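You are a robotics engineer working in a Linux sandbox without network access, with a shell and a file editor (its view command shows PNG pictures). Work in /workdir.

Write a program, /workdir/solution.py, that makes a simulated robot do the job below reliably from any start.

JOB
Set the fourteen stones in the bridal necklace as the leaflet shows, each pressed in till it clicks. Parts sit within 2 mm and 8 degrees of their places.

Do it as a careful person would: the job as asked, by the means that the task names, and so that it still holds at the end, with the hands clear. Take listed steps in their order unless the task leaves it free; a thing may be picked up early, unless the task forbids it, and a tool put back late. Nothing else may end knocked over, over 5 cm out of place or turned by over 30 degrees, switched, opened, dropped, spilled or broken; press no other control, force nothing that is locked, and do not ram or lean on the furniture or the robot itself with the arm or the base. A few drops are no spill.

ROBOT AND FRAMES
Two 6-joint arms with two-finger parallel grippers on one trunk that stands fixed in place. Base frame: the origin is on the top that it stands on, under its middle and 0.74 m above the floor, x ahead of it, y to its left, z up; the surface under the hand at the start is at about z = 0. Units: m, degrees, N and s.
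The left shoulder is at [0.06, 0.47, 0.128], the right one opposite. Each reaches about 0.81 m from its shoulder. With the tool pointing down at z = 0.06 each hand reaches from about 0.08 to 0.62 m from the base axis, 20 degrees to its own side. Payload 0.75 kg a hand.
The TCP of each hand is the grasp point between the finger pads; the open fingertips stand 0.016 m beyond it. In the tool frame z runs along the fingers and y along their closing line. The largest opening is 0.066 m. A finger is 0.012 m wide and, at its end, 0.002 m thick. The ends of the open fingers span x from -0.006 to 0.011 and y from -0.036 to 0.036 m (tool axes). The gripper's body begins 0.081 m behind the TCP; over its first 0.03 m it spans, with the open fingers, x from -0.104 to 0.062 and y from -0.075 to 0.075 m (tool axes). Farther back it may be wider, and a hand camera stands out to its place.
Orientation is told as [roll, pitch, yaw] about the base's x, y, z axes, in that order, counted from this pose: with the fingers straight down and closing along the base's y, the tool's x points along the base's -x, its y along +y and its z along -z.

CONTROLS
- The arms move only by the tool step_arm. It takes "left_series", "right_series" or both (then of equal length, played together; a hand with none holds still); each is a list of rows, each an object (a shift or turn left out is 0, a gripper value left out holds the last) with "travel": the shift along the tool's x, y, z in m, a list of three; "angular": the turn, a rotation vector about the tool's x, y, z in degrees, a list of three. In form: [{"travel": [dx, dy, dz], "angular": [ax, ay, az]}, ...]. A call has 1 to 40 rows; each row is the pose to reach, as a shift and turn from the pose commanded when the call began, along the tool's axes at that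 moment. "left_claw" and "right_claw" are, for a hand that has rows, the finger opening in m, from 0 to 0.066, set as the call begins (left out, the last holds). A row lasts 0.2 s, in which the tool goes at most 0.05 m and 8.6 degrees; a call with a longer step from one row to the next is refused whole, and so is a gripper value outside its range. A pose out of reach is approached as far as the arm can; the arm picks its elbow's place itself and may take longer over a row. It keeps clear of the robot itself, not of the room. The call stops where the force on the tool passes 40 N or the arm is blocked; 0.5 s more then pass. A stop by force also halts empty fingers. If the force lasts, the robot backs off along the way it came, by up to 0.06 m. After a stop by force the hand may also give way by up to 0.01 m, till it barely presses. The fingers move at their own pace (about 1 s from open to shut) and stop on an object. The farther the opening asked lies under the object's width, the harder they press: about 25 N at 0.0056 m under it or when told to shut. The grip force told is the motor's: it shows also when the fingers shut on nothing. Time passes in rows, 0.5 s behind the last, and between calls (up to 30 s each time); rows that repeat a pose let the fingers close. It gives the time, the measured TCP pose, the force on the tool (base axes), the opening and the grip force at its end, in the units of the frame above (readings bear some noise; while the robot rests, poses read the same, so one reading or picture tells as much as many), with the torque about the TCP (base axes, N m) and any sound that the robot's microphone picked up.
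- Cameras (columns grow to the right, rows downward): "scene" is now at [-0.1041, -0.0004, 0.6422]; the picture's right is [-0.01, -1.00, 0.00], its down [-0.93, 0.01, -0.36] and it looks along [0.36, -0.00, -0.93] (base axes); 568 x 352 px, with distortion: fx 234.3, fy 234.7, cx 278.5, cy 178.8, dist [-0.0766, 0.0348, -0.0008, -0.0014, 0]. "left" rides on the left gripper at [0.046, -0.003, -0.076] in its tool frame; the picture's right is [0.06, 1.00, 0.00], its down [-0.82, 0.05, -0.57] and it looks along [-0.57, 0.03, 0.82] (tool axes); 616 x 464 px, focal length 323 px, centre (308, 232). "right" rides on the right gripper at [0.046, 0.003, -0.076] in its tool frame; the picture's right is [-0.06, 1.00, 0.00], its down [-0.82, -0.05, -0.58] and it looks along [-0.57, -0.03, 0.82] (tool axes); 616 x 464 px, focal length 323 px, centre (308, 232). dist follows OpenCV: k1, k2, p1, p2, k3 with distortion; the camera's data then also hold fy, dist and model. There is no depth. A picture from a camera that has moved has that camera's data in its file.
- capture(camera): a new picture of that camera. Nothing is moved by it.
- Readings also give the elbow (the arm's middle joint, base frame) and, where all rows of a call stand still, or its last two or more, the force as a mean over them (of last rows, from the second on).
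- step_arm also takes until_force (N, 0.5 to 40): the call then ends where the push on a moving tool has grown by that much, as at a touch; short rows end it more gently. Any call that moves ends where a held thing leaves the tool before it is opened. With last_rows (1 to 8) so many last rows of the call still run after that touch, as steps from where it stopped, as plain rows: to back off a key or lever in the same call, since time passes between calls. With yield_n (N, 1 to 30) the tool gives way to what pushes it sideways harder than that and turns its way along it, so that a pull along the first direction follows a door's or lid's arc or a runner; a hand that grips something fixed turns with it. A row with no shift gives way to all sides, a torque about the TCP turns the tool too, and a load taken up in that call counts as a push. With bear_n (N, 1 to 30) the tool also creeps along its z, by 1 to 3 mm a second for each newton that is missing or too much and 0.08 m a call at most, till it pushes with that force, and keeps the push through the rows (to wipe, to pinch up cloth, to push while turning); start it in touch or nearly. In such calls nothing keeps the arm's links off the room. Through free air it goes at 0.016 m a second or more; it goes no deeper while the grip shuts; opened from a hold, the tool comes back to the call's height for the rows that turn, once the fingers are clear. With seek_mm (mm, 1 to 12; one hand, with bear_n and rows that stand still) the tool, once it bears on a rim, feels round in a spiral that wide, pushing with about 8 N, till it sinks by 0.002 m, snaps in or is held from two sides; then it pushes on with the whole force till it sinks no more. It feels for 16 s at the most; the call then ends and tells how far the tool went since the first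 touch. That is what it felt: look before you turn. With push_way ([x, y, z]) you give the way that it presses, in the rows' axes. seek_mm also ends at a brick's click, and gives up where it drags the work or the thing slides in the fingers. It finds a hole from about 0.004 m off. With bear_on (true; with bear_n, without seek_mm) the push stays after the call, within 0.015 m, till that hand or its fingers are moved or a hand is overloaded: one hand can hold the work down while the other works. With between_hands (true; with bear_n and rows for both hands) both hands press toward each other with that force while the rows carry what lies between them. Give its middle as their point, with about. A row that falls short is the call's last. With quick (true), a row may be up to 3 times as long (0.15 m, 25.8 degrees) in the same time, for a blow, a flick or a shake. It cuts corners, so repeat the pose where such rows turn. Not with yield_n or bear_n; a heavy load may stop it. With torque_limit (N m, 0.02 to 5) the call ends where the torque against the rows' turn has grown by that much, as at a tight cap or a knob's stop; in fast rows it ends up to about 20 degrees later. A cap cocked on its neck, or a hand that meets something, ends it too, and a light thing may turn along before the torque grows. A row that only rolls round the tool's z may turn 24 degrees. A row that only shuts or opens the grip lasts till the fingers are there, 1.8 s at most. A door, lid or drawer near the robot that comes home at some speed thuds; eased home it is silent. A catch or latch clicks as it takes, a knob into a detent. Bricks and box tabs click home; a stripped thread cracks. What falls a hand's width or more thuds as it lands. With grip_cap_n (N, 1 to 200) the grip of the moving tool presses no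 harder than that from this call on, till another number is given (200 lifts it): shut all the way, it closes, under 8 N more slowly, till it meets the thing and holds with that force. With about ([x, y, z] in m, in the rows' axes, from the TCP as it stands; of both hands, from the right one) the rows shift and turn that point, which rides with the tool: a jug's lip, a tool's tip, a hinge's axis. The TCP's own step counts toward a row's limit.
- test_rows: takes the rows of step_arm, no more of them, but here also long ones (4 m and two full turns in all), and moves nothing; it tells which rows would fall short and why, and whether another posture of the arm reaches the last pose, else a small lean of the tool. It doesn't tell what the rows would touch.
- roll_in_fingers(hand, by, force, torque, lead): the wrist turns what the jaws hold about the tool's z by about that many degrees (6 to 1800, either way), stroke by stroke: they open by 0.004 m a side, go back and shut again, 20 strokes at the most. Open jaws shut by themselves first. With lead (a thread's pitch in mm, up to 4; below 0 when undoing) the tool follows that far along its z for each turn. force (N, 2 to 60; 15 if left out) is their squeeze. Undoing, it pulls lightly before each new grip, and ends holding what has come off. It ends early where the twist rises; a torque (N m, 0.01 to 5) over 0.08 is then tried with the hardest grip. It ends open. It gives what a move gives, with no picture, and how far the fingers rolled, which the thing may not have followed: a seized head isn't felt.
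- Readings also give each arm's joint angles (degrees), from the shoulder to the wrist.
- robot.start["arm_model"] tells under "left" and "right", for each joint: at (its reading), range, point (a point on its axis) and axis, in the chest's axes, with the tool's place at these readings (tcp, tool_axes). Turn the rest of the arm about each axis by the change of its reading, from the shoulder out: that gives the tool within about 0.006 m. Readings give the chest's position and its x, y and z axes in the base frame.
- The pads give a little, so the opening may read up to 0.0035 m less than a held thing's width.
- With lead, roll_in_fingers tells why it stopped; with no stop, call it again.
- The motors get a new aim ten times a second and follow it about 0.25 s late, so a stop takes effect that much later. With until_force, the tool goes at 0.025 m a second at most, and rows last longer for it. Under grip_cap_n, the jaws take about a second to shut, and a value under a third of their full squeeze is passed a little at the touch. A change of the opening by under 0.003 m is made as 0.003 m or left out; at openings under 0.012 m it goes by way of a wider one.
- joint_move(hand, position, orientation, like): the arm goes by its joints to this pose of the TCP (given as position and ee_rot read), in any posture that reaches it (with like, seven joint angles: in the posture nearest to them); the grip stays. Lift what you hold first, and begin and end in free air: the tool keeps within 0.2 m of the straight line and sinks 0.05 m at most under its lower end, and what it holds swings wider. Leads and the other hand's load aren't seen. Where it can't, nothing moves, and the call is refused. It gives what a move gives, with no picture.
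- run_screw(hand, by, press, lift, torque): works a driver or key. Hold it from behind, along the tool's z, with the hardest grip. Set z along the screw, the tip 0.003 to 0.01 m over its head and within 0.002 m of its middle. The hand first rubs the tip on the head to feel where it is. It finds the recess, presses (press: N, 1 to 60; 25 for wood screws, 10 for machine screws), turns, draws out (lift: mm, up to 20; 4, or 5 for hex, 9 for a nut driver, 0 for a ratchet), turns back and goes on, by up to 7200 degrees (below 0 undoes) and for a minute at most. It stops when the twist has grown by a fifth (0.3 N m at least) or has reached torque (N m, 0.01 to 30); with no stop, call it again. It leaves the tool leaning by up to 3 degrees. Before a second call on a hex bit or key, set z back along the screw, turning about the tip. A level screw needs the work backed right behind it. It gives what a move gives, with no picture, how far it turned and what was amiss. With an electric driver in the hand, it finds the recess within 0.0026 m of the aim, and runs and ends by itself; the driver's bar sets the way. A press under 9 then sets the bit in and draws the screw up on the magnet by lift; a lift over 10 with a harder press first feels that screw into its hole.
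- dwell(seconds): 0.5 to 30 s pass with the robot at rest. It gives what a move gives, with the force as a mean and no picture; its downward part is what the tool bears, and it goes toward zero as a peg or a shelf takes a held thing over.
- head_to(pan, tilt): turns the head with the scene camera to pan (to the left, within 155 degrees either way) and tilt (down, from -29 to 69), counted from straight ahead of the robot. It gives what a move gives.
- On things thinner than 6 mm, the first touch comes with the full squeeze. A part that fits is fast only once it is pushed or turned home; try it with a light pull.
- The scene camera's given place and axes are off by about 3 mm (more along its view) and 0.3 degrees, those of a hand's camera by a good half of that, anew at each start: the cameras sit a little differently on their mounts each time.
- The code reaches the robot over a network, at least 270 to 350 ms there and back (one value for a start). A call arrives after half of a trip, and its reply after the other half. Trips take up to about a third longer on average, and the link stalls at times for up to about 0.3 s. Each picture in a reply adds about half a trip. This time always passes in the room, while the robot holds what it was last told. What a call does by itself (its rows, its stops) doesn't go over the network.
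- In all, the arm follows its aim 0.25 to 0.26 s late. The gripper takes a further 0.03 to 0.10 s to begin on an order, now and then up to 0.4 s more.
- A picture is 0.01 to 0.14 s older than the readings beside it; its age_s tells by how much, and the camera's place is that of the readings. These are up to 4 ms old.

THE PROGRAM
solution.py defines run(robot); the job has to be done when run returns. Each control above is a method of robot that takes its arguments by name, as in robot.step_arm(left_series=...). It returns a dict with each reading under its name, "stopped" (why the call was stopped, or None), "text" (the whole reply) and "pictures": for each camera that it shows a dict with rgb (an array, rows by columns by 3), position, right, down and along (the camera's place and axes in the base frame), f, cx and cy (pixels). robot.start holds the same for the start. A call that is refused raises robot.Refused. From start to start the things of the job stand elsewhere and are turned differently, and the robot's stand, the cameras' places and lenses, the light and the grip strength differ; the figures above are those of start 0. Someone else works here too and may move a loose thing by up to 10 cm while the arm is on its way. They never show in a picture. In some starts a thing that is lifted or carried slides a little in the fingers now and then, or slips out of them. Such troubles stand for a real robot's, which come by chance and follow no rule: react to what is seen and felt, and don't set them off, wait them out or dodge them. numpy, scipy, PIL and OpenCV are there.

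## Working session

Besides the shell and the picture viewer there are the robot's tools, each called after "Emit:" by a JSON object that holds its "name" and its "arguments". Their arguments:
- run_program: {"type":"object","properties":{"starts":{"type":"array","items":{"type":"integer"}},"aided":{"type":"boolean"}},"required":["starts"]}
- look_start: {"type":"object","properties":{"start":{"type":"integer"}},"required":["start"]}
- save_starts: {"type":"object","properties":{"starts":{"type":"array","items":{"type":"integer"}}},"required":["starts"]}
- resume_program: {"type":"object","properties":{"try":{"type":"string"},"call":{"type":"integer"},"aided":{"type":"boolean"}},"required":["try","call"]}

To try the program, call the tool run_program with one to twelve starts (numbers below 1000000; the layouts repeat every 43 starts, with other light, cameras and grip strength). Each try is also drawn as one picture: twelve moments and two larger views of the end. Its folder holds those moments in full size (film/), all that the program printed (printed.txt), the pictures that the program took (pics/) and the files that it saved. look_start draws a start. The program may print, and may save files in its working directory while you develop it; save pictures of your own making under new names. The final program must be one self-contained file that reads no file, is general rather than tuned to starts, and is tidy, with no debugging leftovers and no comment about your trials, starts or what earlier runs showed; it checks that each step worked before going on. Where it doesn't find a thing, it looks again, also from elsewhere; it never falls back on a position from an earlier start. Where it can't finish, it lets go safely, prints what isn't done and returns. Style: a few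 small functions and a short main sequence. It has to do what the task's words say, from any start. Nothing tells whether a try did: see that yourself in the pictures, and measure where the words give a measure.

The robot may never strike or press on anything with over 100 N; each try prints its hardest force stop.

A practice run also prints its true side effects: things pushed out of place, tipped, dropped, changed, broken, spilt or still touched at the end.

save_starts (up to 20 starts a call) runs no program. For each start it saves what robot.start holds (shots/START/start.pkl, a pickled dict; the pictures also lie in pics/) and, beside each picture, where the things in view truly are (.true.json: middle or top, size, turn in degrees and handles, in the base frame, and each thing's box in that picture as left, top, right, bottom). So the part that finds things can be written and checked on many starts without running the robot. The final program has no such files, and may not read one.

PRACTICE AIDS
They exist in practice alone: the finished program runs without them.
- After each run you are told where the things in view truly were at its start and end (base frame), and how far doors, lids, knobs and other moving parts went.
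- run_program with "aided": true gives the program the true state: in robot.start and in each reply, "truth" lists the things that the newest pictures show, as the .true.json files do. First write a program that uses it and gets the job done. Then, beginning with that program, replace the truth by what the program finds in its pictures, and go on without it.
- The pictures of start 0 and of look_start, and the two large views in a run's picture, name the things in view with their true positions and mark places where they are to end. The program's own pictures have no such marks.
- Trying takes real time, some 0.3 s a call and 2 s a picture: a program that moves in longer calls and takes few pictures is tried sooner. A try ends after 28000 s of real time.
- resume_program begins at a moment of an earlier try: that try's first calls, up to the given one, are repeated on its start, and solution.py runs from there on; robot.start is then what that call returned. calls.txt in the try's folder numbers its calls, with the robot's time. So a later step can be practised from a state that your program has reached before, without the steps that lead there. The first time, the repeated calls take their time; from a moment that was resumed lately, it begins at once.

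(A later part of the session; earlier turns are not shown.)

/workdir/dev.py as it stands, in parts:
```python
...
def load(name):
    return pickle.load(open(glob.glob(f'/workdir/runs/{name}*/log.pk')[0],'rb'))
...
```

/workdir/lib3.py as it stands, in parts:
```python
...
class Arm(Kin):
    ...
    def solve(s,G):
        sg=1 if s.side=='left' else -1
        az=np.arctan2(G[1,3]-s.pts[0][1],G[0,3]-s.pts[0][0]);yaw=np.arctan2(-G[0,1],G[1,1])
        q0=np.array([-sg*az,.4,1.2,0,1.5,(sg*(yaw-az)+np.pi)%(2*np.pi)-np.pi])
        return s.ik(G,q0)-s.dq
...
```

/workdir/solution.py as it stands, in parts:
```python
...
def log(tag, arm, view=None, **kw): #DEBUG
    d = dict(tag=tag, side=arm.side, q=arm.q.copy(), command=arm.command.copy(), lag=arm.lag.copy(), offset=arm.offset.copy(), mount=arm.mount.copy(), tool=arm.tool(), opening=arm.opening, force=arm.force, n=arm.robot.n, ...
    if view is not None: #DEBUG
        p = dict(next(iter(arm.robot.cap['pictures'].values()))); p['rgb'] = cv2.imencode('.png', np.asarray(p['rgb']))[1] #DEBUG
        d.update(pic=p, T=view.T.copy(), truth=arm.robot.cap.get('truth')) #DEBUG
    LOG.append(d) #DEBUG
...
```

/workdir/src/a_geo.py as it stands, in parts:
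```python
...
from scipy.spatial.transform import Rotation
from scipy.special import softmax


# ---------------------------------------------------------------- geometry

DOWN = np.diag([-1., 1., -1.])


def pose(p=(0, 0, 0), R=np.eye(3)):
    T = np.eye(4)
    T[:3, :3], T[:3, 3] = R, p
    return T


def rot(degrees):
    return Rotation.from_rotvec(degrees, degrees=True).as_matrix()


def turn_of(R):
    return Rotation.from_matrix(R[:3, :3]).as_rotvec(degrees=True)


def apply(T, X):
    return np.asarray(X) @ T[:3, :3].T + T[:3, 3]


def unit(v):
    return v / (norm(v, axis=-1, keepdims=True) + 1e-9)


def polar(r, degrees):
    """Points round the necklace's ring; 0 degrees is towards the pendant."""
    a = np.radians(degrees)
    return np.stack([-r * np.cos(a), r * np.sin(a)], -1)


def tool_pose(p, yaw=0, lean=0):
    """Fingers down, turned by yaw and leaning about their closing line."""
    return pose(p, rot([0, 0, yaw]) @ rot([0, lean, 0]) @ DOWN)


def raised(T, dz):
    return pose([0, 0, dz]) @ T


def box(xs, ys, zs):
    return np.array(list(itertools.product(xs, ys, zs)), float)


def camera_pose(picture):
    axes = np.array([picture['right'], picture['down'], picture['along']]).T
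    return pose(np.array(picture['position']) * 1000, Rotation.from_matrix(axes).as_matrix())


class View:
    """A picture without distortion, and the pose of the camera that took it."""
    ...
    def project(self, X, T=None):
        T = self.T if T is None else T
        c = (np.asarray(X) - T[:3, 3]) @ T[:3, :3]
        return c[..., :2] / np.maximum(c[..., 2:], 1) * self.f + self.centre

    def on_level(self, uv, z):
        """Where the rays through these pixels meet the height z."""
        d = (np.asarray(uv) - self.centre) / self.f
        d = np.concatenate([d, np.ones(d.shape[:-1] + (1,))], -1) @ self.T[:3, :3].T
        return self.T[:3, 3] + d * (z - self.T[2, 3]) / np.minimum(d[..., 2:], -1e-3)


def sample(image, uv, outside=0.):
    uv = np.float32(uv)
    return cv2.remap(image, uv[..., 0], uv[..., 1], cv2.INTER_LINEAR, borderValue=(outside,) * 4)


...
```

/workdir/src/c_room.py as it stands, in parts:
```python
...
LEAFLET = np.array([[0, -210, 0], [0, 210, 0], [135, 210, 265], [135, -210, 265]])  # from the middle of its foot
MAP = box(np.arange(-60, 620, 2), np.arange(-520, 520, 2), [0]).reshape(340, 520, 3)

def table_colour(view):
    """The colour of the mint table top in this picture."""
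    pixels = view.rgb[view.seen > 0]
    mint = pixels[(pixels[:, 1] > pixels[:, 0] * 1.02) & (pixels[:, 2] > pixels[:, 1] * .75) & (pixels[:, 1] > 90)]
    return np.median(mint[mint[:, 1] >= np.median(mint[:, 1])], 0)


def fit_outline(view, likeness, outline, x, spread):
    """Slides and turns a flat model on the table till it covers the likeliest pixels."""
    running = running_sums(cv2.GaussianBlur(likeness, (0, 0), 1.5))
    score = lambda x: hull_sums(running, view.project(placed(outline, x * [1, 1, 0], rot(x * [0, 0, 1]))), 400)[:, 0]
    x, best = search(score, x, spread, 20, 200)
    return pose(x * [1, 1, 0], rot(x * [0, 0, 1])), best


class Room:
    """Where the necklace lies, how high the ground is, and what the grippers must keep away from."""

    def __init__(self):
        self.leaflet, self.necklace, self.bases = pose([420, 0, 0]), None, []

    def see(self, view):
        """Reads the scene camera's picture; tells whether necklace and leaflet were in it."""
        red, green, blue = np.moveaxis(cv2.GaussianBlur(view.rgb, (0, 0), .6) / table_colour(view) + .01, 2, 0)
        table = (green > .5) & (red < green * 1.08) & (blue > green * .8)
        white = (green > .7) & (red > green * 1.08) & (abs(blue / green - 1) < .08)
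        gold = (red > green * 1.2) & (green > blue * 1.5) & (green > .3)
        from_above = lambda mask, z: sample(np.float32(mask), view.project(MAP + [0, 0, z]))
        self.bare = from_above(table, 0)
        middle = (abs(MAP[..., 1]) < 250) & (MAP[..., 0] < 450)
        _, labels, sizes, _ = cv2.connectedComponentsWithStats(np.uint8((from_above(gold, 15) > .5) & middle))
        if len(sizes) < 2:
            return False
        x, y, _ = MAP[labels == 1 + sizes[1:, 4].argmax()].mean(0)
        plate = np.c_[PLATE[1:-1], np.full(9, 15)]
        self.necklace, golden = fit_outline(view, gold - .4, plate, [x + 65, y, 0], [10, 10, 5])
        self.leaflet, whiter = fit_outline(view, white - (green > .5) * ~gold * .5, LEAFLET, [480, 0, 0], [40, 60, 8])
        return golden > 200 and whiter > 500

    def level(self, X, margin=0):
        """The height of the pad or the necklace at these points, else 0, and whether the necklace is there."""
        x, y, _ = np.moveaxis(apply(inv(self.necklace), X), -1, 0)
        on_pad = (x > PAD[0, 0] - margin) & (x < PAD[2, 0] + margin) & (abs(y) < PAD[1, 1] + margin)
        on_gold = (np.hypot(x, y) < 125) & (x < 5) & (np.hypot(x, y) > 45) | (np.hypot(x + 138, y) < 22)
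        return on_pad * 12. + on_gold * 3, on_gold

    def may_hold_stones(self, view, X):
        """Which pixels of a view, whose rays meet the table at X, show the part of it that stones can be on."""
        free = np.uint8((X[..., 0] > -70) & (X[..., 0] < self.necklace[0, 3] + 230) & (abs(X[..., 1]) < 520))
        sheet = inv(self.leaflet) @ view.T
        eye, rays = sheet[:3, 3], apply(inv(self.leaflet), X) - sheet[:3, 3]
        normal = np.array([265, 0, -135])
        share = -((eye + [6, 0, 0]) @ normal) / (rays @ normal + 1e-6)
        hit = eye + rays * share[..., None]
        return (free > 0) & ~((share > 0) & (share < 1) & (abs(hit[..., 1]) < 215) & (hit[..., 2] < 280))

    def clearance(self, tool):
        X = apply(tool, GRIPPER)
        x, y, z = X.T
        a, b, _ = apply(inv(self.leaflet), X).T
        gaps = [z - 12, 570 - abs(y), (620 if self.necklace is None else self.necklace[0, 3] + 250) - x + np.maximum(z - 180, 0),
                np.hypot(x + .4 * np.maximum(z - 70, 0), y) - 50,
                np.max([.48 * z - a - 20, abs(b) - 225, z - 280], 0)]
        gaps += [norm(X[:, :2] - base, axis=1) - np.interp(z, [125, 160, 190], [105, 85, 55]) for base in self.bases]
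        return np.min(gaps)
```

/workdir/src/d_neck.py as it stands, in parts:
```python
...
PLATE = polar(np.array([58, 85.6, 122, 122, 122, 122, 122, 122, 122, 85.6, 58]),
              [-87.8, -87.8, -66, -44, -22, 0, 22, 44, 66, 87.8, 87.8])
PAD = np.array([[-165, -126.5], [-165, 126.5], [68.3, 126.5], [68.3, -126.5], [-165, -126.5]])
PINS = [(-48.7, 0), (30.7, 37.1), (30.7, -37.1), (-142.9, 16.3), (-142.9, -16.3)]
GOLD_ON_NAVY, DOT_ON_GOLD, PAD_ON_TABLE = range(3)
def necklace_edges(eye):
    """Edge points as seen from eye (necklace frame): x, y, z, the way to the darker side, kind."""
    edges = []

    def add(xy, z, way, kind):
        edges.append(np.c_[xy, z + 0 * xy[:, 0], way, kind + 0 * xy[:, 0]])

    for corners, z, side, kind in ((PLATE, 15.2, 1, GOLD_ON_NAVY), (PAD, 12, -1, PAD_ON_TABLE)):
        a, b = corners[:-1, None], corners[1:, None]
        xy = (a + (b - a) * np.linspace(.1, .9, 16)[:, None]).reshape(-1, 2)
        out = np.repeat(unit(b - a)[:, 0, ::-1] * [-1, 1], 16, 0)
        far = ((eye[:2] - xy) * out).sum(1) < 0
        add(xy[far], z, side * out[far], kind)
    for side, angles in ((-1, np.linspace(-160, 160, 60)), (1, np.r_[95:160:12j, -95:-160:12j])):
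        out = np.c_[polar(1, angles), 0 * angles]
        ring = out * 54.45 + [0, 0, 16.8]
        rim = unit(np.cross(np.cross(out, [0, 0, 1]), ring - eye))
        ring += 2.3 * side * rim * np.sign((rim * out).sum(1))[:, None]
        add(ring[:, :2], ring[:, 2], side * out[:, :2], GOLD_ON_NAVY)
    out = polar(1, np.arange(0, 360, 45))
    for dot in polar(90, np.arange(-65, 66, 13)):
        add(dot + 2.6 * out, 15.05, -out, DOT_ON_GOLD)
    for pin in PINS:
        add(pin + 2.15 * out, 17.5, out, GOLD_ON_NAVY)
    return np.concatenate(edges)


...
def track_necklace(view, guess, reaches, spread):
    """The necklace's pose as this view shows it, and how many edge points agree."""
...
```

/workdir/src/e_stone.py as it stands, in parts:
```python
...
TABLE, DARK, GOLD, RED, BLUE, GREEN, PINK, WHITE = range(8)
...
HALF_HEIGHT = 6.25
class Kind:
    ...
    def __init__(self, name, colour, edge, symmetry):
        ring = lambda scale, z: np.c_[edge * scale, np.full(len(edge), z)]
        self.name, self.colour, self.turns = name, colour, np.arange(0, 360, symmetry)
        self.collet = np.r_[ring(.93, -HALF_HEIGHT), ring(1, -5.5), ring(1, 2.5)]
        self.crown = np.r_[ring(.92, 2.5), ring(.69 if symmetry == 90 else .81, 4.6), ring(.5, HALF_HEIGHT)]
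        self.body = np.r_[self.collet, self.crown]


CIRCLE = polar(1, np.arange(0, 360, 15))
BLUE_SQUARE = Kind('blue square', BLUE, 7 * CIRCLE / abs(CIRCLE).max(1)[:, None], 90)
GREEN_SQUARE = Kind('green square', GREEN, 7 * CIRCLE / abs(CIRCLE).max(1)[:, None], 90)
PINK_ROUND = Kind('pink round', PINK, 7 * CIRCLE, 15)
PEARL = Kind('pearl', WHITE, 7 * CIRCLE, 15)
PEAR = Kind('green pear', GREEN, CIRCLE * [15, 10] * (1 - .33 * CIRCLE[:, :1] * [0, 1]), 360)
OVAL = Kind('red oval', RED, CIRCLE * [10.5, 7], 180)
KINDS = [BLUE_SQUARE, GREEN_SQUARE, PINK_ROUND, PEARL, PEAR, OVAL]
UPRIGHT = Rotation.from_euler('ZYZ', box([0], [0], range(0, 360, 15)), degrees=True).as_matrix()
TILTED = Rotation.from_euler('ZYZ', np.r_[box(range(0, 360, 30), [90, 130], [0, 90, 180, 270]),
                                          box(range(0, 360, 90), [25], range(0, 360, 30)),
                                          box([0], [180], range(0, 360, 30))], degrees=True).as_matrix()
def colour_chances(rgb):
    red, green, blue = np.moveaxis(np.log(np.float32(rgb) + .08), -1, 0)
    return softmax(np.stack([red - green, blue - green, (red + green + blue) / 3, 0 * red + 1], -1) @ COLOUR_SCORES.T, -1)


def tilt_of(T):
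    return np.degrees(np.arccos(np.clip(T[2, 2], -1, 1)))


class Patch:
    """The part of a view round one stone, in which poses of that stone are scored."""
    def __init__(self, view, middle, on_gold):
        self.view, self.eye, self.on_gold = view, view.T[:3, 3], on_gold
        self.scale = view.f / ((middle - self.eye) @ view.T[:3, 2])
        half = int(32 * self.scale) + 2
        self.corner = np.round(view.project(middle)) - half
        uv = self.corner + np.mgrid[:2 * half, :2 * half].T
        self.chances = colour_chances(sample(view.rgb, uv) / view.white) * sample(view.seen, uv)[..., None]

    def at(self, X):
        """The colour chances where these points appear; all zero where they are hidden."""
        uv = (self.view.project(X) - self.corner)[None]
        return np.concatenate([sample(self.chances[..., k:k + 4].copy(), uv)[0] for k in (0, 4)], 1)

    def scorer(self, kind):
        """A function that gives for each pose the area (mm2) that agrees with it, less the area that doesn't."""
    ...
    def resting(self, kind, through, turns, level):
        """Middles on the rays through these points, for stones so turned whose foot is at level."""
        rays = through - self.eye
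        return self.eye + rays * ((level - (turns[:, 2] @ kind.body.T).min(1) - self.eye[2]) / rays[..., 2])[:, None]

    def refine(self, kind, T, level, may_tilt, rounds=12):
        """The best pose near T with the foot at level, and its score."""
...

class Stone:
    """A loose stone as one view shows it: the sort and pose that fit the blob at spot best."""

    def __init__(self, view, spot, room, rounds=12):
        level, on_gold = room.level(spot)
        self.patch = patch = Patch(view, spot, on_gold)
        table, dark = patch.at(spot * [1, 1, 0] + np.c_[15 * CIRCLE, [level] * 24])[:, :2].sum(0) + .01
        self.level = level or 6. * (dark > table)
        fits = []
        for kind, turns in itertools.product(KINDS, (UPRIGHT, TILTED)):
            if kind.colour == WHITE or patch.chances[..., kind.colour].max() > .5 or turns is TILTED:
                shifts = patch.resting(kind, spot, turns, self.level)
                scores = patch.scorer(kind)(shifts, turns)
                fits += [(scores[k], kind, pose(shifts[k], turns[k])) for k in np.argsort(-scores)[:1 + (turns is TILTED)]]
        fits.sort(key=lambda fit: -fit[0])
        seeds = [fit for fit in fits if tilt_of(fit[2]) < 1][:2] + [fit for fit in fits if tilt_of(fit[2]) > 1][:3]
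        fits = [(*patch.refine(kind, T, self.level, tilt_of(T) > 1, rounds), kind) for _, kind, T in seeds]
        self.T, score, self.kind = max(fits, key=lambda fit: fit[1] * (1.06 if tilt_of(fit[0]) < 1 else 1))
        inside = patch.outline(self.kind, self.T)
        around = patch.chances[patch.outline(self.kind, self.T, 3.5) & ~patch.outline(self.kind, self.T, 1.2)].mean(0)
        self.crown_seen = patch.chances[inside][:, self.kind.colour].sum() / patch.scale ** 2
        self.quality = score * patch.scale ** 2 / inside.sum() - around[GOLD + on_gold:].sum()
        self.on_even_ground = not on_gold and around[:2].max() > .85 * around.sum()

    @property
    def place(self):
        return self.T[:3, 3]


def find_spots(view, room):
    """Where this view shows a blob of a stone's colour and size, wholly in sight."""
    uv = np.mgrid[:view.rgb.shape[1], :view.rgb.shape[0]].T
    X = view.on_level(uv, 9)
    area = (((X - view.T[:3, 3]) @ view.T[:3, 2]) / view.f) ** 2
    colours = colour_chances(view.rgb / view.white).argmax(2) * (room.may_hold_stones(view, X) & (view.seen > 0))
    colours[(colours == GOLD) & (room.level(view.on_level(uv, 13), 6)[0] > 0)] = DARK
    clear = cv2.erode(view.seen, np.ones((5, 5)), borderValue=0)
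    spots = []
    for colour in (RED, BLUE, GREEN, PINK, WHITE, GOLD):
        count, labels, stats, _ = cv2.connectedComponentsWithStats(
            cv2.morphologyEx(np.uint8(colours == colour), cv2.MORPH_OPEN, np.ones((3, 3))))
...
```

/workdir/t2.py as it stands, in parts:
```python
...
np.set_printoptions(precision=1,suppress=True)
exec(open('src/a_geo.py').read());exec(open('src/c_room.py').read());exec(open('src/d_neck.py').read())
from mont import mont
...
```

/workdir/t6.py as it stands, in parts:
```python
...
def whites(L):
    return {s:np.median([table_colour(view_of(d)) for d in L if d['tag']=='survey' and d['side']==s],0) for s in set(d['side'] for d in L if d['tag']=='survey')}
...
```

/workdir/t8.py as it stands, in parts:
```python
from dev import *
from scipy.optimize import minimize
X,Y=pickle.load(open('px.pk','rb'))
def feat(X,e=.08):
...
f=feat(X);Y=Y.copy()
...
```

View /workdir/pics/m.png

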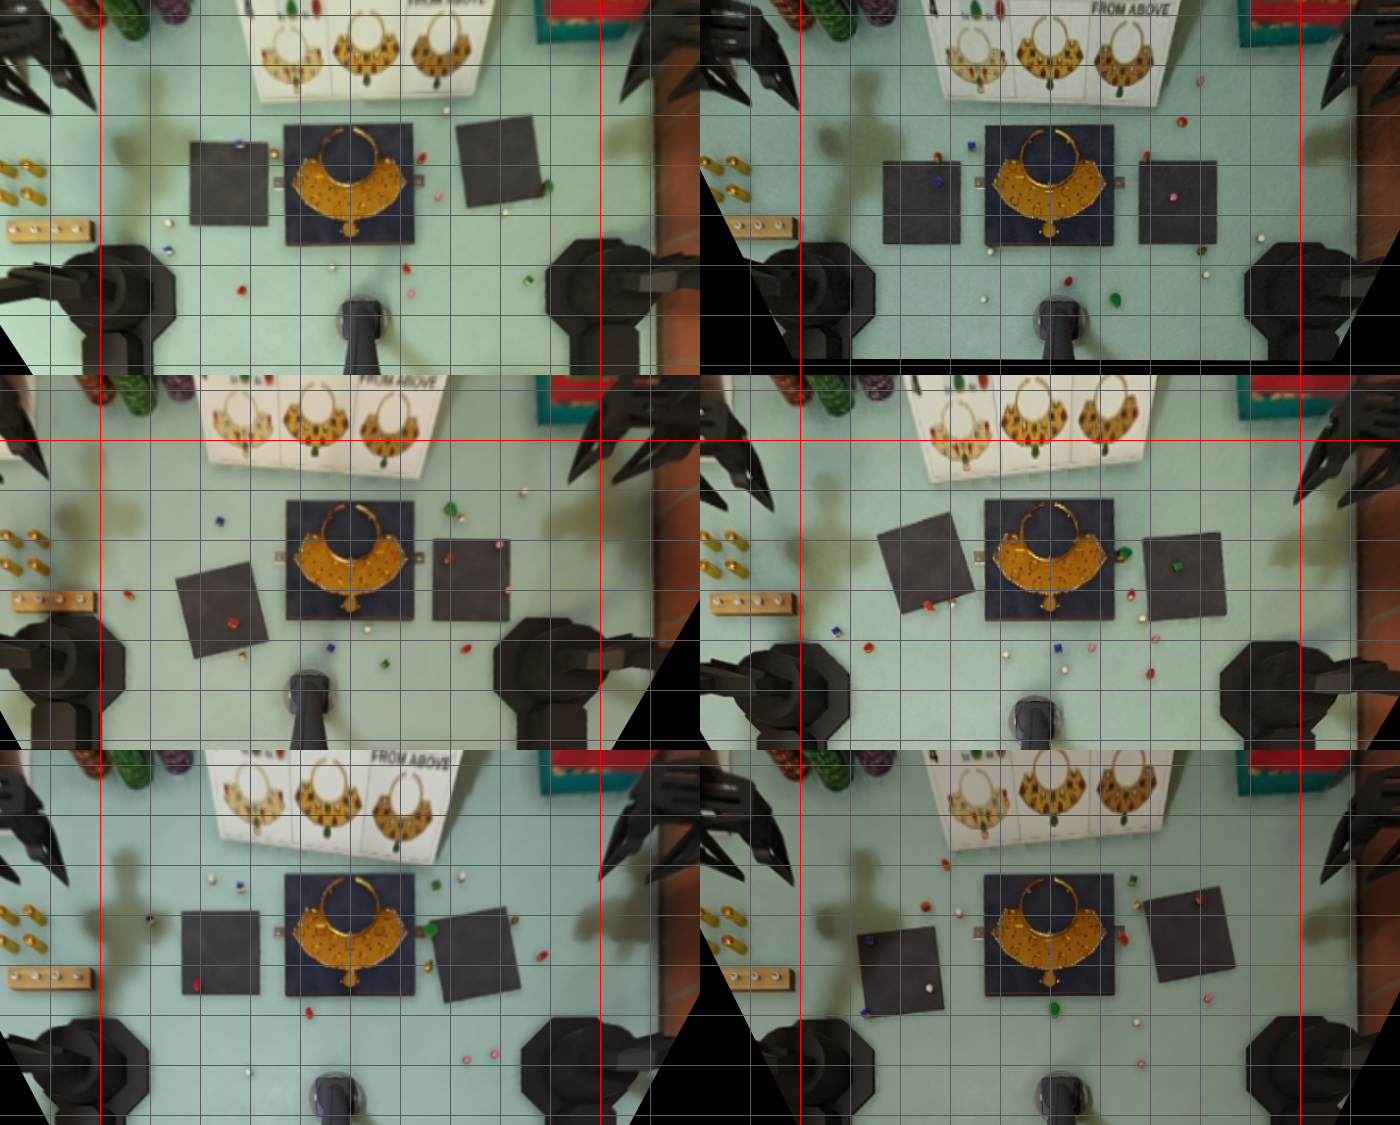

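```bash
cd /workdir && tail -n 75 runs/014_start3/solution.py; cat runs/014_start3/printed.txt | tail -n 50 | cut -c1-220; grep -n "reach" -r runs/017_start*/printed.txt | head -5 | cut -c1-300
```

```text
        s.F=np.array(r.get(s.side+'_mean force',r[s.side+'_ft_force']))
        s.open = r[s.side+'_opening']*1000
        return r
    def tool(s): return s.fk(s.q+s.dq)
    def play(s,qs,claw=None,**kw):
        I=inv(s.fk(s.qc)); rows=[]
        for q in qs:
            D=I@s.fk(q); rows.append(dict(travel=list(D[:3,3]/1000),angular=list(np.degrees(rotvec(D[:3,:3])))))
        a={s.side+'_series':rows}
        if claw is not None: a[s.side+'_claw']=claw/1000
        r=s.read(s.robot.step_arm(**a, **kw)); s.qc=np.array(qs[-1])
        if r['stopped'] or 'bear_n' in kw: s.qc=s.q.copy()
        return r
    def goq(s,q,hold=0,step=25,**kw):
        A,B=s.fk(s.qc),s.fk(q)
        n=int(max(1,np.ceil(np.linalg.norm(A[:3,3]-B[:3,3])/step),np.ceil(np.degrees(np.abs(q-s.qc).max())/5.5)))
        qs=[s.qc+(q-s.qc)*k/n for k in range(1,n+1)]+[q]*hold
        for k in range(0,len(qs),40): r=s.play(qs[k:k+40],**kw)
        return r
    def solve(s,G):
        sg=1 if s.side=='left' else -1
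        az=np.arctan2(G[1,3]-s.pts[0][1],G[0,3]-s.pts[0][0]);yaw=np.arctan2(-G[0,1],G[1,1])
        q0=np.array([-sg*az,.4,1.2,0,1.5,(sg*(yaw-az)+np.pi)%(2*np.pi)-np.pi])
        return s.ik(G,q0)-s.dq
    def go(s,G,**kw): return s.goq(s.solve(G),**kw)
    def rec(s,tag='',pic=False,**kw):
        d=dict(tag=tag,qc=s.qc.copy(),q=s.q.copy(),dq=s.dq.copy(),M=s.M.copy(),M0=s.M0,F=s.F.copy(),T=s.T.copy(),tool=s.tool(),open=s.open,r={k:v for k,v in s.r.items() if k!='pictures'},side=s.side,**kw)
        if pic: c=s.robot.capture(camera=s.side); d['pic']=c['pictures'][s.side]; d['truth']=c.get('truth')
        LOG.append(d)
        return d
def at(x,y,z,yaw=0,pitch=0): return pose([x,y,z],Rot.from_euler('z',yaw,degrees=True).as_matrix()@ori([0,pitch,0]))
def calibrate(A,N,park=None):
    D=[];sg=1 if A.side=='left' else -1
    for x,y,z,yaw,pitch in [(-70,0,120,0,20),(-70,0,70,0,0),(-70,0,80,-70*sg,0),(-60,0,80,-150*sg,0),(-60,0,80,50*sg,0)]:
        A.go(N@at(x,y,z,yaw,pitch),claw=66,hold=2);d=A.rec('cal',True);p=d['pic']
        T,n,e=track(p,inv(N)@A.tool()@A.M,finger_mask(p,A.M,A.open),[25,20,15,10,8,6,4,3,2] if not D else [10,8,6,4,3,2],[10,10,10,4,4,4]);print('cal',n,e)
        D.append((A.q.copy(),N@T))
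        def f(x):
            o=[]
            for q,T in D:
                E=inv(T@pose([0,0,120]))@A.fk(q+x[:6]/57.3)@pose(x[6:])@A.M0@pose([0,0,120]);o+=list(E[:3,3]/.4)+list(rotvec(E[:3,:3])*57.3/.15)
            return np.r_[o,x[:6]/2,x[6:]/1.3]
        r=least_squares(f,np.zeros(9));A.dq=r.x[:6]/57.3;A.M=pose(r.x[6:])@A.M0;print('   ',r.x,np.abs(r.fun).max())

PLAY=np.radians([.28,.8,.3,.3,.15,.3])
def reach(A,G,step=25,hold=0,**kw):
    if not hasattr(A,'mid'): A.mid=np.radians([0,-1.1,0,.5,0,0])
    q=A.solve(G);e=q-A.q;q0=A.q.copy()
    qc=np.where(np.abs(e)>np.radians([.04,.04,.06,.15,.12,.3]),q+A.mid+.9*PLAY*np.sign(e),A.qc)
    r=A.goq(qc,step=step,hold=hold,**kw)
    d=A.q-q0
    if not r['stopped']: A.mid=np.where(np.abs(d)>np.radians(.1),A.qc-A.q-.9*PLAY*np.sign(d),A.mid)
    return G[:3,3]-A.tool()[:3,3]
def short(r,side):
    return ' | '.join(l for l in r['text'].split('\n') if not l.startswith(('left_','right_','chest','head','left joints','right joints','time')))
import re
def lean(x,y,z,yaw,pitch): return at(x,y,z,yaw,pitch)
def run(robot):
    L=Arm(robot,'left'); R=Arm(robot,'right');A=R
    L.go(at(300,400,220));R.go(at(230,-230,120));rng=np.random.default_rng(0);out=[]
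    for k in range(170):
        pole=k%2;az=np.radians(rng.uniform(-100,30) if pole else rng.uniform(0,110));c=np.array([0,0] if pole else [60,-470])
        yaw=rng.uniform(-180,180);pitch=rng.choice([0,0,rng.uniform(-35,35)]);z=rng.choice([20,20,70,130])
        rs=np.linspace(190,40,31) if pole else np.linspace(250,90,31)
        Gs=[at(*(c+r*np.array([np.cos(az),np.sin(az)])),z,yaw,pitch) for r in rs]
        q=A.solve(Gs[0]);qs=[A.qc+(q-A.qc)*i/9 for i in range(1,10)]
        for G in Gs: q=A.ik(G,q);qs.append(q)
        if np.abs(np.array(qs)[:,5]).max()>3.0: continue
        I=inv(A.fk(A.qc));rows=[]
        for q in qs:
            D=I@A.fk(q); rows.append(dict(travel=list(D[:3,3]/1000),angular=list(np.degrees(rotvec(D[:3,:3])))))
        try: t=robot.test_rows(right_series=rows)['text']
        except robot.Refused as e: print('refused',e);continue
        out.append(dict(pole=pole,qs=qs,text=t,yaw=yaw,pitch=pitch,z=z,az=az))
    LOG.extend(out);dump(robot)
```

```bash
cd /workdir && tail -n 48 runs/012_start3/solution.py; cat runs/012_start3/printed.txt | tail -n 60 | cut -c1-200; python - <<'E'
import pickle,re,collections
L=pickle.load(open('runs/014_start3/log.pk','rb'))
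L=L[0] if isinstance(L,tuple) else L
c=collections.Counter(re.sub(r'[-\d.]+','#',d['text'])[:330] for d in L if 'text' in d)
for k,v in c.most_common(5): print(v,k)
L,_=pickle.load(open('runs/017_start0/log.pk','rb'));print(L[20]['text'])
E
```

```text
        az=np.arctan2(G[1,3]-s.pts[0][1],G[0,3]-s.pts[0][0]);yaw=np.arctan2(-G[0,1],G[1,1])
        q0=np.array([-sg*az,.4,1.2,0,1.5,(sg*(yaw-az)+np.pi)%(2*np.pi)-np.pi])
        return s.ik(G,q0)-s.dq
    def go(s,G,**kw): return s.goq(s.solve(G),**kw)
    def rec(s,tag='',pic=False,**kw):
        d=dict(tag=tag,qc=s.qc.copy(),q=s.q.copy(),dq=s.dq.copy(),M=s.M.copy(),M0=s.M0,F=s.F.copy(),T=s.T.copy(),tool=s.tool(),open=s.open,r={k:v for k,v in s.r.items() if k!='pictures'},side=s.side,**kw)
        if pic: c=s.robot.capture(camera=s.side); d['pic']=c['pictures'][s.side]; d['truth']=c.get('truth')
        LOG.append(d)
        return d
def at(x,y,z,yaw=0,pitch=0): return pose([x,y,z],Rot.from_euler('z',yaw,degrees=True).as_matrix()@ori([0,pitch,0]))
def calibrate(A,N,park=None):
    D=[];sg=1 if A.side=='left' else -1
    for x,y,z,yaw,pitch in [(-70,0,120,0,20),(-70,0,70,0,0),(-70,0,80,-70*sg,0),(-60,0,80,-150*sg,0),(-60,0,80,50*sg,0)]:
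        A.go(N@at(x,y,z,yaw,pitch),claw=66,hold=2);d=A.rec('cal',True);p=d['pic']
        T,n,e=track(p,inv(N)@A.tool()@A.M,finger_mask(p,A.M,A.open),[25,20,15,10,8,6,4,3,2] if not D else [10,8,6,4,3,2],[10,10,10,4,4,4]);print('cal',n,e)
        D.append((A.q.copy(),N@T))
        def f(x):
            o=[]
            for q,T in D:
                E=inv(T@pose([0,0,120]))@A.fk(q+x[:6]/57.3)@pose(x[6:])@A.M0@pose([0,0,120]);o+=list(E[:3,3]/.4)+list(rotvec(E[:3,:3])*57.3/.15)
            return np.r_[o,x[:6]/2,x[6:]/1.3]
        r=least_squares(f,np.zeros(9));A.dq=r.x[:6]/57.3;A.M=pose(r.x[6:])@A.M0;print('   ',r.x,np.abs(r.fun).max())

PLAY=np.radians([.28,.8,.3,.3,.15,.3])
def reach(A,G,step=25,hold=0,**kw):
    if not hasattr(A,'mid'): A.mid=np.radians([0,-1.1,0,.5,0,0])
    q=A.solve(G);e=q-A.q;q0=A.q.copy()
    qc=np.where(np.abs(e)>np.radians([.04,.04,.06,.15,.12,.3]),q+A.mid+.9*PLAY*np.sign(e),A.qc)
    r=A.goq(qc,step=step,hold=hold,**kw)
    d=A.q-q0
    if not r['stopped']: A.mid=np.where(np.abs(d)>np.radians(.1),A.qc-A.q-.9*PLAY*np.sign(d),A.mid)
    return G[:3,3]-A.tool()[:3,3]
def short(r,side):
    return ' | '.join(l for l in r['text'].split('\n') if not l.startswith(('left_','right_','chest','head','left joints','right joints','time')))
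def run(robot):
    L=Arm(robot,'left'); R=Arm(robot,'right')
    L.go(at(300,400,220));A=R
    rng=np.random.default_rng(0)
    A.go(at(290,-30,90));A.go(at(290,-30,70),hold=2);q0=A.qc.copy();A.rec('0')
    for k in range(4): A.play([A.qc]);A.rec('still')
    for j in (0,3,4,2,1):
        for d in [.1]*8+[-.1]*12 if j!=1 else [.2]*4+[-.2]*12:
            q=A.qc.copy();q[j]+=np.radians(d);A.play([q]);A.rec('j%d'%j)
    for rows in (1,4):
        for k in range(20):
            q=q0+np.radians(rng.uniform(-1,1,6)*[.7,1.3,.7,.7,.7,.7]);a=A.qc.copy()
            A.play([a+(q-a)*(i+1)/rows for i in range(rows)]);A.rec('r%d'%rows)
    dump(robot)
20 every row is in reach
13 right hand would fall short: row #, #, #, #, #, #, #, #, #, #, #, #, # (row #: the arm would meet the robot's body; short by # m and # degrees; no clear posture reaches the last pose from here)
12 right hand would fall short: row #, #, #, #, #, #, #, #, #, #, #, # (row #: the arm would meet the robot's body; short by # m and # degrees; no clear posture reaches the last pose from here)
12 right hand would fall short: row #, #, #, #, #, #, #, #, #, #, #, #, #, #, #, #, #, #, #, #, #, #, #, #, #, #, #, #, #, #, #, #, # (row #: joint # at its end (# is at the shoulder); short by # m and # degrees; no clear posture reaches the last pose from here)
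10 right hand would fall short: row #, #, #, #, #, #, #, #, #, #, #, #, #, #, #, # (row #: the arm would meet the robot's body; short by # m and # degrees; no clear posture reaches the last pose from here)
time: 93.8
left_position: [0.2077, 0.3709, 0.0171]
left_ee_rot: [-0.3, -0.9, -45.4]
left_ft_force: [-0.7, -0.6, 2.8]
left_wrist_torque: [0.1, -0.12, 0.01]
left_opening: 0.04
left_finger_force: 0.5
left_joint angles: [33.3, -17.6, 0.0, 153.5, 0.6, 43.4, -12.6]
left_elbow: [0.0318, 0.4889, 0.4319]
right_position: [0.2915, -0.4089, 0.2008]
right_ee_rot: [0.1, -0.1, 0.1]
right_ft_force: [0.7, 0.4, 0.3]
right_wrist_torque: [-0.04, 0.06, 0.0]
right_opening: 0.066
right_finger_force: 0.2
right_joint angles: [14.7, -22.4, 0.0, 117.7, 0.1, 84.7, 14.6]
right_elbow: [0.0021, -0.485, 0.4281]
left joints allow a turn about the tool's z of: [160.0, -180.0]
chest position: [0.0001, -0.0, 0.1281]
chest axes: [[1.0, 0.0, 0.0], [0.0, 1.0, 0.0001], [0.0, -0.0001, 1.0]]
head pan, tilt: [-0.1, 58.0]
stops so far: 1, the hardest at 82 N
stopped in row 5 (left hand): the force on the tool passed its limit at 82 N (the readings are from after the stop); the commanded pose is now the measured one
```

```bash
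cd /workdir && df -h . | tail -1 && mkdir -p old && mv an*.py ba*.p* lib*.py t1.py t2.py t3.py t4.py t5.py t7.py t8.py t9.py px.pk old/ && cp -r src old/src_v0 && python - <<'E'
import re
s=open('src/a_geo.py').read()
s=s.replace('''def box(xs''','''def backed(tool, distance):
    return tool @ pose([0, 0, -distance])


def above(tool):
    """Where the way down to a working pose begins."""
    return raised(backed(tool, 25), 25)


def yaw_of(T):
    return np.degrees(np.arctan2(-T[0, 1], T[1, 1]))


def tilt_of(T):
    return np.degrees(np.arccos(np.clip(T[2, 2], -1, 1)))


def wrapped(degrees):
    return (degrees + 180) % 360 - 180


def box(xs''')
s=s.replace('''from scipy.special import softmax

''','''from scipy.special import softmax


class Setback(Exception):
    """A step did not work out."""

''')
open('src/a_geo.py','w').write(s)
E
cat > src/b_arm.py <<'E'


# ---------------------------------------------------------------- arms

JOINTS = [0, 1, 3, 4, 5, 6]
STIFFNESS = np.array([43, 265, 227, 10.35, 37.1, 10.4]) * 17.45  # N mm a degree
SWING = np.array([1.2, -1.5, 0, 1.5, 0, 1.5])  # takes up each joint's friction from one side
REACH = 558  # from the base, with the fingers down
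# Points of the gripper, in the tool frame.
PINCH = np.array([2.5, 0, 13.5])
TIPS = box([-4, 9], [0], [17])
FINGER = np.array([[9, -1, 16], [-4, -1, 16], [-22, -1, -70], [10, 70, -70], [20, 50, -30], [14, 14, -15]])
GRIPPER = np.r_[box([-26, 0, 31], [-42, -20, 0, 20, 42], [-44]),
                box([-25, 25], [-77, -50, -25, 0, 25, 50, 77], [-78, -102]),
                box([60], [-15, 0, 15], [-75, -100]),
                box([-113, -90, -65], [-30, 0, 30], [-104, -145]),
                box([-33, 33], [-33, 33], [-130, -170, -215])]


def tip_height(tool):
    return apply(tool, TIPS)[:, 2].min()


class Arm:
    """One arm, moved by joint angles. Its readings are off by `offset`, and it rests `lag` short of its command."""

    def __init__(self, robot, side, room):
        model, chest = robot.start['arm_model'][side], np.array(robot.start['chest position'])
        self.robot, self.side, self.room = robot, side, room
        self.zero, self.limits = np.array(model['at'])[JOINTS], np.array(model['range'])[JOINTS]
        self.points, self.axes = (np.array(model['point'])[JOINTS] + chest) * 1000, unit(np.array(model['axis'])[JOINTS])
        self.home = pose((model['tcp'] + chest) * 1000, Rotation.from_matrix(np.array(model['tool_axes']).T).as_matrix())
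        self.base, self.sign = self.points[0, :2], np.sign(self.points[0, 1])
        self.offset, self.lag, self.clicked, self.whites = np.zeros(6), np.zeros(6), False, []
        self.necklace = self.stone = self.held = None
        self.read(robot.start)
        self.command = self.q.copy()
        self.mount = inv(self.tool()) @ camera_pose(robot.start['pictures'][side])

    def kinematics(self, q):
        """The tool's pose, and its shift (mm) and turn (degrees) for a degree of each joint."""
        T, points, axes = np.eye(4), [], []
        for p, a, R in zip(self.points, self.axes, rot(self.axes * (q - self.zero)[:, None])):
            points.append(apply(T, p))
            axes.append(T[:3, :3] @ a)
            T = T @ pose(p - R @ p, R)
        T = T @ self.home
        return T, np.r_[np.radians(np.cross(axes, T[:3, 3] - points)).T, np.array(axes).T]

    def tool(self, q=None):
        return self.kinematics((self.q if q is None else q) + self.offset)[0]

    def distance(self, point):
        return norm(point[:2] - self.base)

    def joints_for(self, goal, start=None, damping=0):
        """Joint readings that put the tool at goal, or None."""
        if start is None:
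            bearing = np.degrees(np.arctan2(*(goal[:2, 3] - self.base)[::-1]))
            start = np.array([-self.sign * bearing, 20, 70, 0, 85, wrapped(self.sign * (yaw_of(goal) - bearing))])
        q = start.copy()
        for _ in range(25):
            T, J = self.kinematics(q + self.offset)
            miss = np.r_[goal[:3, 3] - T[:3, 3], turn_of(goal @ inv(T))]
            step = np.linalg.solve(J.T @ J + (damping + 1e-3) * np.eye(6), J.T @ miss + damping * (start - q))
            q += step / max(1, abs(step).max() / 20)
            if abs(step).max() < 1e-3:
                inside = (q > self.limits[:, 0] + 4).all() and (q < self.limits[:, 1] - 4).all() and q[2] > 20
                return q if damping or inside and abs(miss).max() < .1 else None

    def clearance(self, q):
        """The least gap between the room and the gripper or the elbow."""
        turn, back = np.radians(q[0]), np.radians(-q[1])
        elbow = self.base[1] + self.sign * ((300 * np.sin(back) + 25) * np.sin(turn) + 60 * abs(np.cos(turn)))
        return min(self.room.clearance(self.tool(q)), elbow - self.room.side_wall + 10)

    def can_reach(self, goal):
        q = self.joints_for(goal) if self.room.clearance(goal) > 6 else None
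        return q is not None and self.clearance(q) > 6

    def read(self, reply):
        get = lambda name: np.array(reply[f'{self.side}_{name}'])
        read = pose(get('position') * 1000, Rotation.from_euler('xyz', get('ee_rot'), degrees=True).as_matrix() @ DOWN)
        self.q = self.joints_for(read, get('joint angles')[JOINTS] - self.offset, damping=3) + self.offset
        self.opening = get('opening') * 1000
        self.clicked |= 'snap' in str(reply.get('heard'))

    def series(self, path):
        """The rows of one call for as much of the path as it can take."""
        back = inv(self.kinematics(self.command)[0])
        steps = itertools.takewhile(lambda D: norm(turn_of(D)) < 150, (back @ self.kinematics(q)[0] for q in path[:40]))
        return {self.side + '_series': [dict(travel=list(D[:3, 3] / 1000), angular=list(turn_of(D))) for D in steps]}

    def allows(self, path):
        """Whether the robot's own body is out of the way."""
        return 'every row is in reach' in self.robot.test_rows(**self.series(path))['text']

    def play(self, corners, opening=None, tested=False):
        """Commands these joint angles in turn; tells whether the robot allowed it."""
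        path, claw = [], {} if opening is None else {self.side + '_claw': opening / 1000}
        for a, b in zip([self.command] + corners, corners):
            A, B = self.kinematics(a)[0], self.kinematics(b)[0]
            rows = int(max(norm(A[:3, 3] - B[:3, 3]) / 35, norm(turn_of(A @ inv(B))) / 7.5, abs(a - b).max() / 8)) + 1
            path += list(np.linspace(a, b, rows + 1)[1:])
        while path:
            if tested and not self.allows(path):
                return False
            series = self.series(path)
            rows = len(series[self.side + '_series'])
            reply = self.robot.step_arm(**series, **claw)
            self.read(reply)
            self.command, path = path[rows - 1], path[rows:]
            if reply['stopped'] or 'out of reach' in reply['text']:
                self.command = self.q + self.lag * ('now the measured one' not in reply['text'])
                raise Setback(f'the {self.side} arm was stopped')
        return True

    def straight(self, a, b):
        """Joint angles from a to b that keep the TCP on a straight line."""
        A, B = self.tool(a), self.tool(b)
        path = []
        for s in np.linspace(0, 1, int(max(norm(A[:3, 3] - B[:3, 3]) / 33, abs(a - b).max() / 7)) + 2)[1:]:
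            q = a + (b - a) * s
            exact = self.joints_for(pose((A + (B - A) * s)[:3, 3], self.tool(q)[:3, :3]), q)
            path.append(q if exact is None else exact)
        return path

    def withdraw(self):
        """Lifts the fingers clear of the table and the stones."""
        if tip_height(self.tool()) < 36:
            path = [self.joints_for(T, self.q, damping=.01) for T in (backed(self.tool(), 25), above(self.tool()))]
            self.play([q + self.lag for q in path])
        if abs(self.command - self.lag - self.q).max() > 3:
            self.command = self.q + self.lag

    def travel(self, goal, opening=None):
        """Goes to a pose in free air, by a detour if need be; tells whether there was a way."""
        if not self.can_reach(goal):
            return False
        self.withdraw()
        end = self.joints_for(goal)
        hub = self.joints_for(tool_pose([250, 220 * self.sign, max(goal[2, 3], 90)]))
        for detour in range(4):
            start = self.command - self.lag
            corners = ([], [np.r_[start[:5], end[5]]], [np.r_[end[:5], start[5]]],
                       [np.r_[hub[:5], start[5]], np.r_[hub[:5], end[5]]])[detour]
            path = sum((self.straight(a, b) for a, b in zip([start] + corners, corners + [end])), [])
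            clear = min(map(self.clearance, path)) > min(3, self.clearance(start) - 4)
            if clear and self.play([q + self.lag for q in path], opening, tested=True):
                return True
        return False

    def approach(self, goal, opening=None):
        """Goes to just above a working pose; tells whether the arm can go on from there."""
        if not (self.can_reach(goal) and self.can_reach(raised(goal, -5)) and self.travel(above(goal), opening)):
            return False
        low = self.joints_for(raised(goal, -5)) + self.lag
        return self.allows([self.command + SWING, low + SWING, low])

    def land(self, goal, depth=0, rise=20):
        """Comes down on a pose, always in the same way, so that the lag repeats. With depth it leans on what is there."""
        high, low, end = (self.joints_for(T, self.q) for T in (backed(goal, rise), goal, raised(goal, -depth)))
        if high is None or low is None or end is None:
            raise Setback(f'the {self.side} arm cannot reach down')
        path = [high + SWING, high + SWING, high, high, *np.linspace(high, low, 5)[1:], end]
        if self.tool()[2, 3] < self.tool(high)[2, 3] - 5:
            path.insert(0, self.q + high - low + SWING * [0, 1, 0, 0, 0, 0])
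        self.play([q + self.lag for q in path])
        T, J = self.kinematics(self.q + self.offset)
        miss = np.r_[goal[:3, 3] - T[:3, 3], turn_of(goal @ inv(T))]
        step = np.linalg.solve(J, miss * [.6, .6, 0, 0, 0, .6]) if depth else (low - self.q) * [.9, .9, .9, .9, .5, .9]
        self.lag = np.clip(self.lag + step, -3, 3)

    def touch(self, goal, rise=20):
        """Lands on a pose and goes on down till something bears the tool."""
        for depth in (7, 12, 17):
            self.land(goal, depth, rise)
            if self.tool()[2, 3] > goal[2, 3] - depth + 2.5:
                return
        raise Setback('no ground was felt')

    def press(self):
        """Pushes straight down, harder and harder, till a click is heard; then eases off."""
        rest, J = self.q + self.lag, self.kinematics(self.q + self.offset)[1]
        newton = np.degrees(-J[2]) / STIFFNESS
        for force in (12, 19, 26, 33):
            if not self.clicked:
                self.play([*np.linspace(self.command, rest + newton * force, 4)[[1, 2, 3, 3]]])
                log('press', self, f=force) #DEBUG
        self.play([*np.linspace(self.command, rest, 4)[1:]])

    def grip(self, opening):
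        self.play([self.command], opening)

    def let_go(self):
        self.play([self.q + self.lag])
        self.stone = None
        self.grip(self.opening + 9)

    def look(self):
        view = View(self.robot.capture(camera=self.side)['pictures'][self.side], self.tool() @ self.mount)
        for side in (-1, 1):
            outline = view.project((FINGER + [0, self.opening / 2, 0]) * [1, side, 1], self.mount)
            cv2.fillConvexPoly(view.seen, cv2.convexHull(np.int32(outline)), 0)
        if self.tool()[2, 3] > 180 or not self.whites:
            self.whites.append(table_colour(view))
        view.white = np.median(self.whites, 0)
        return view

    def look_at(self, target, ahead, yaw, lean=0):
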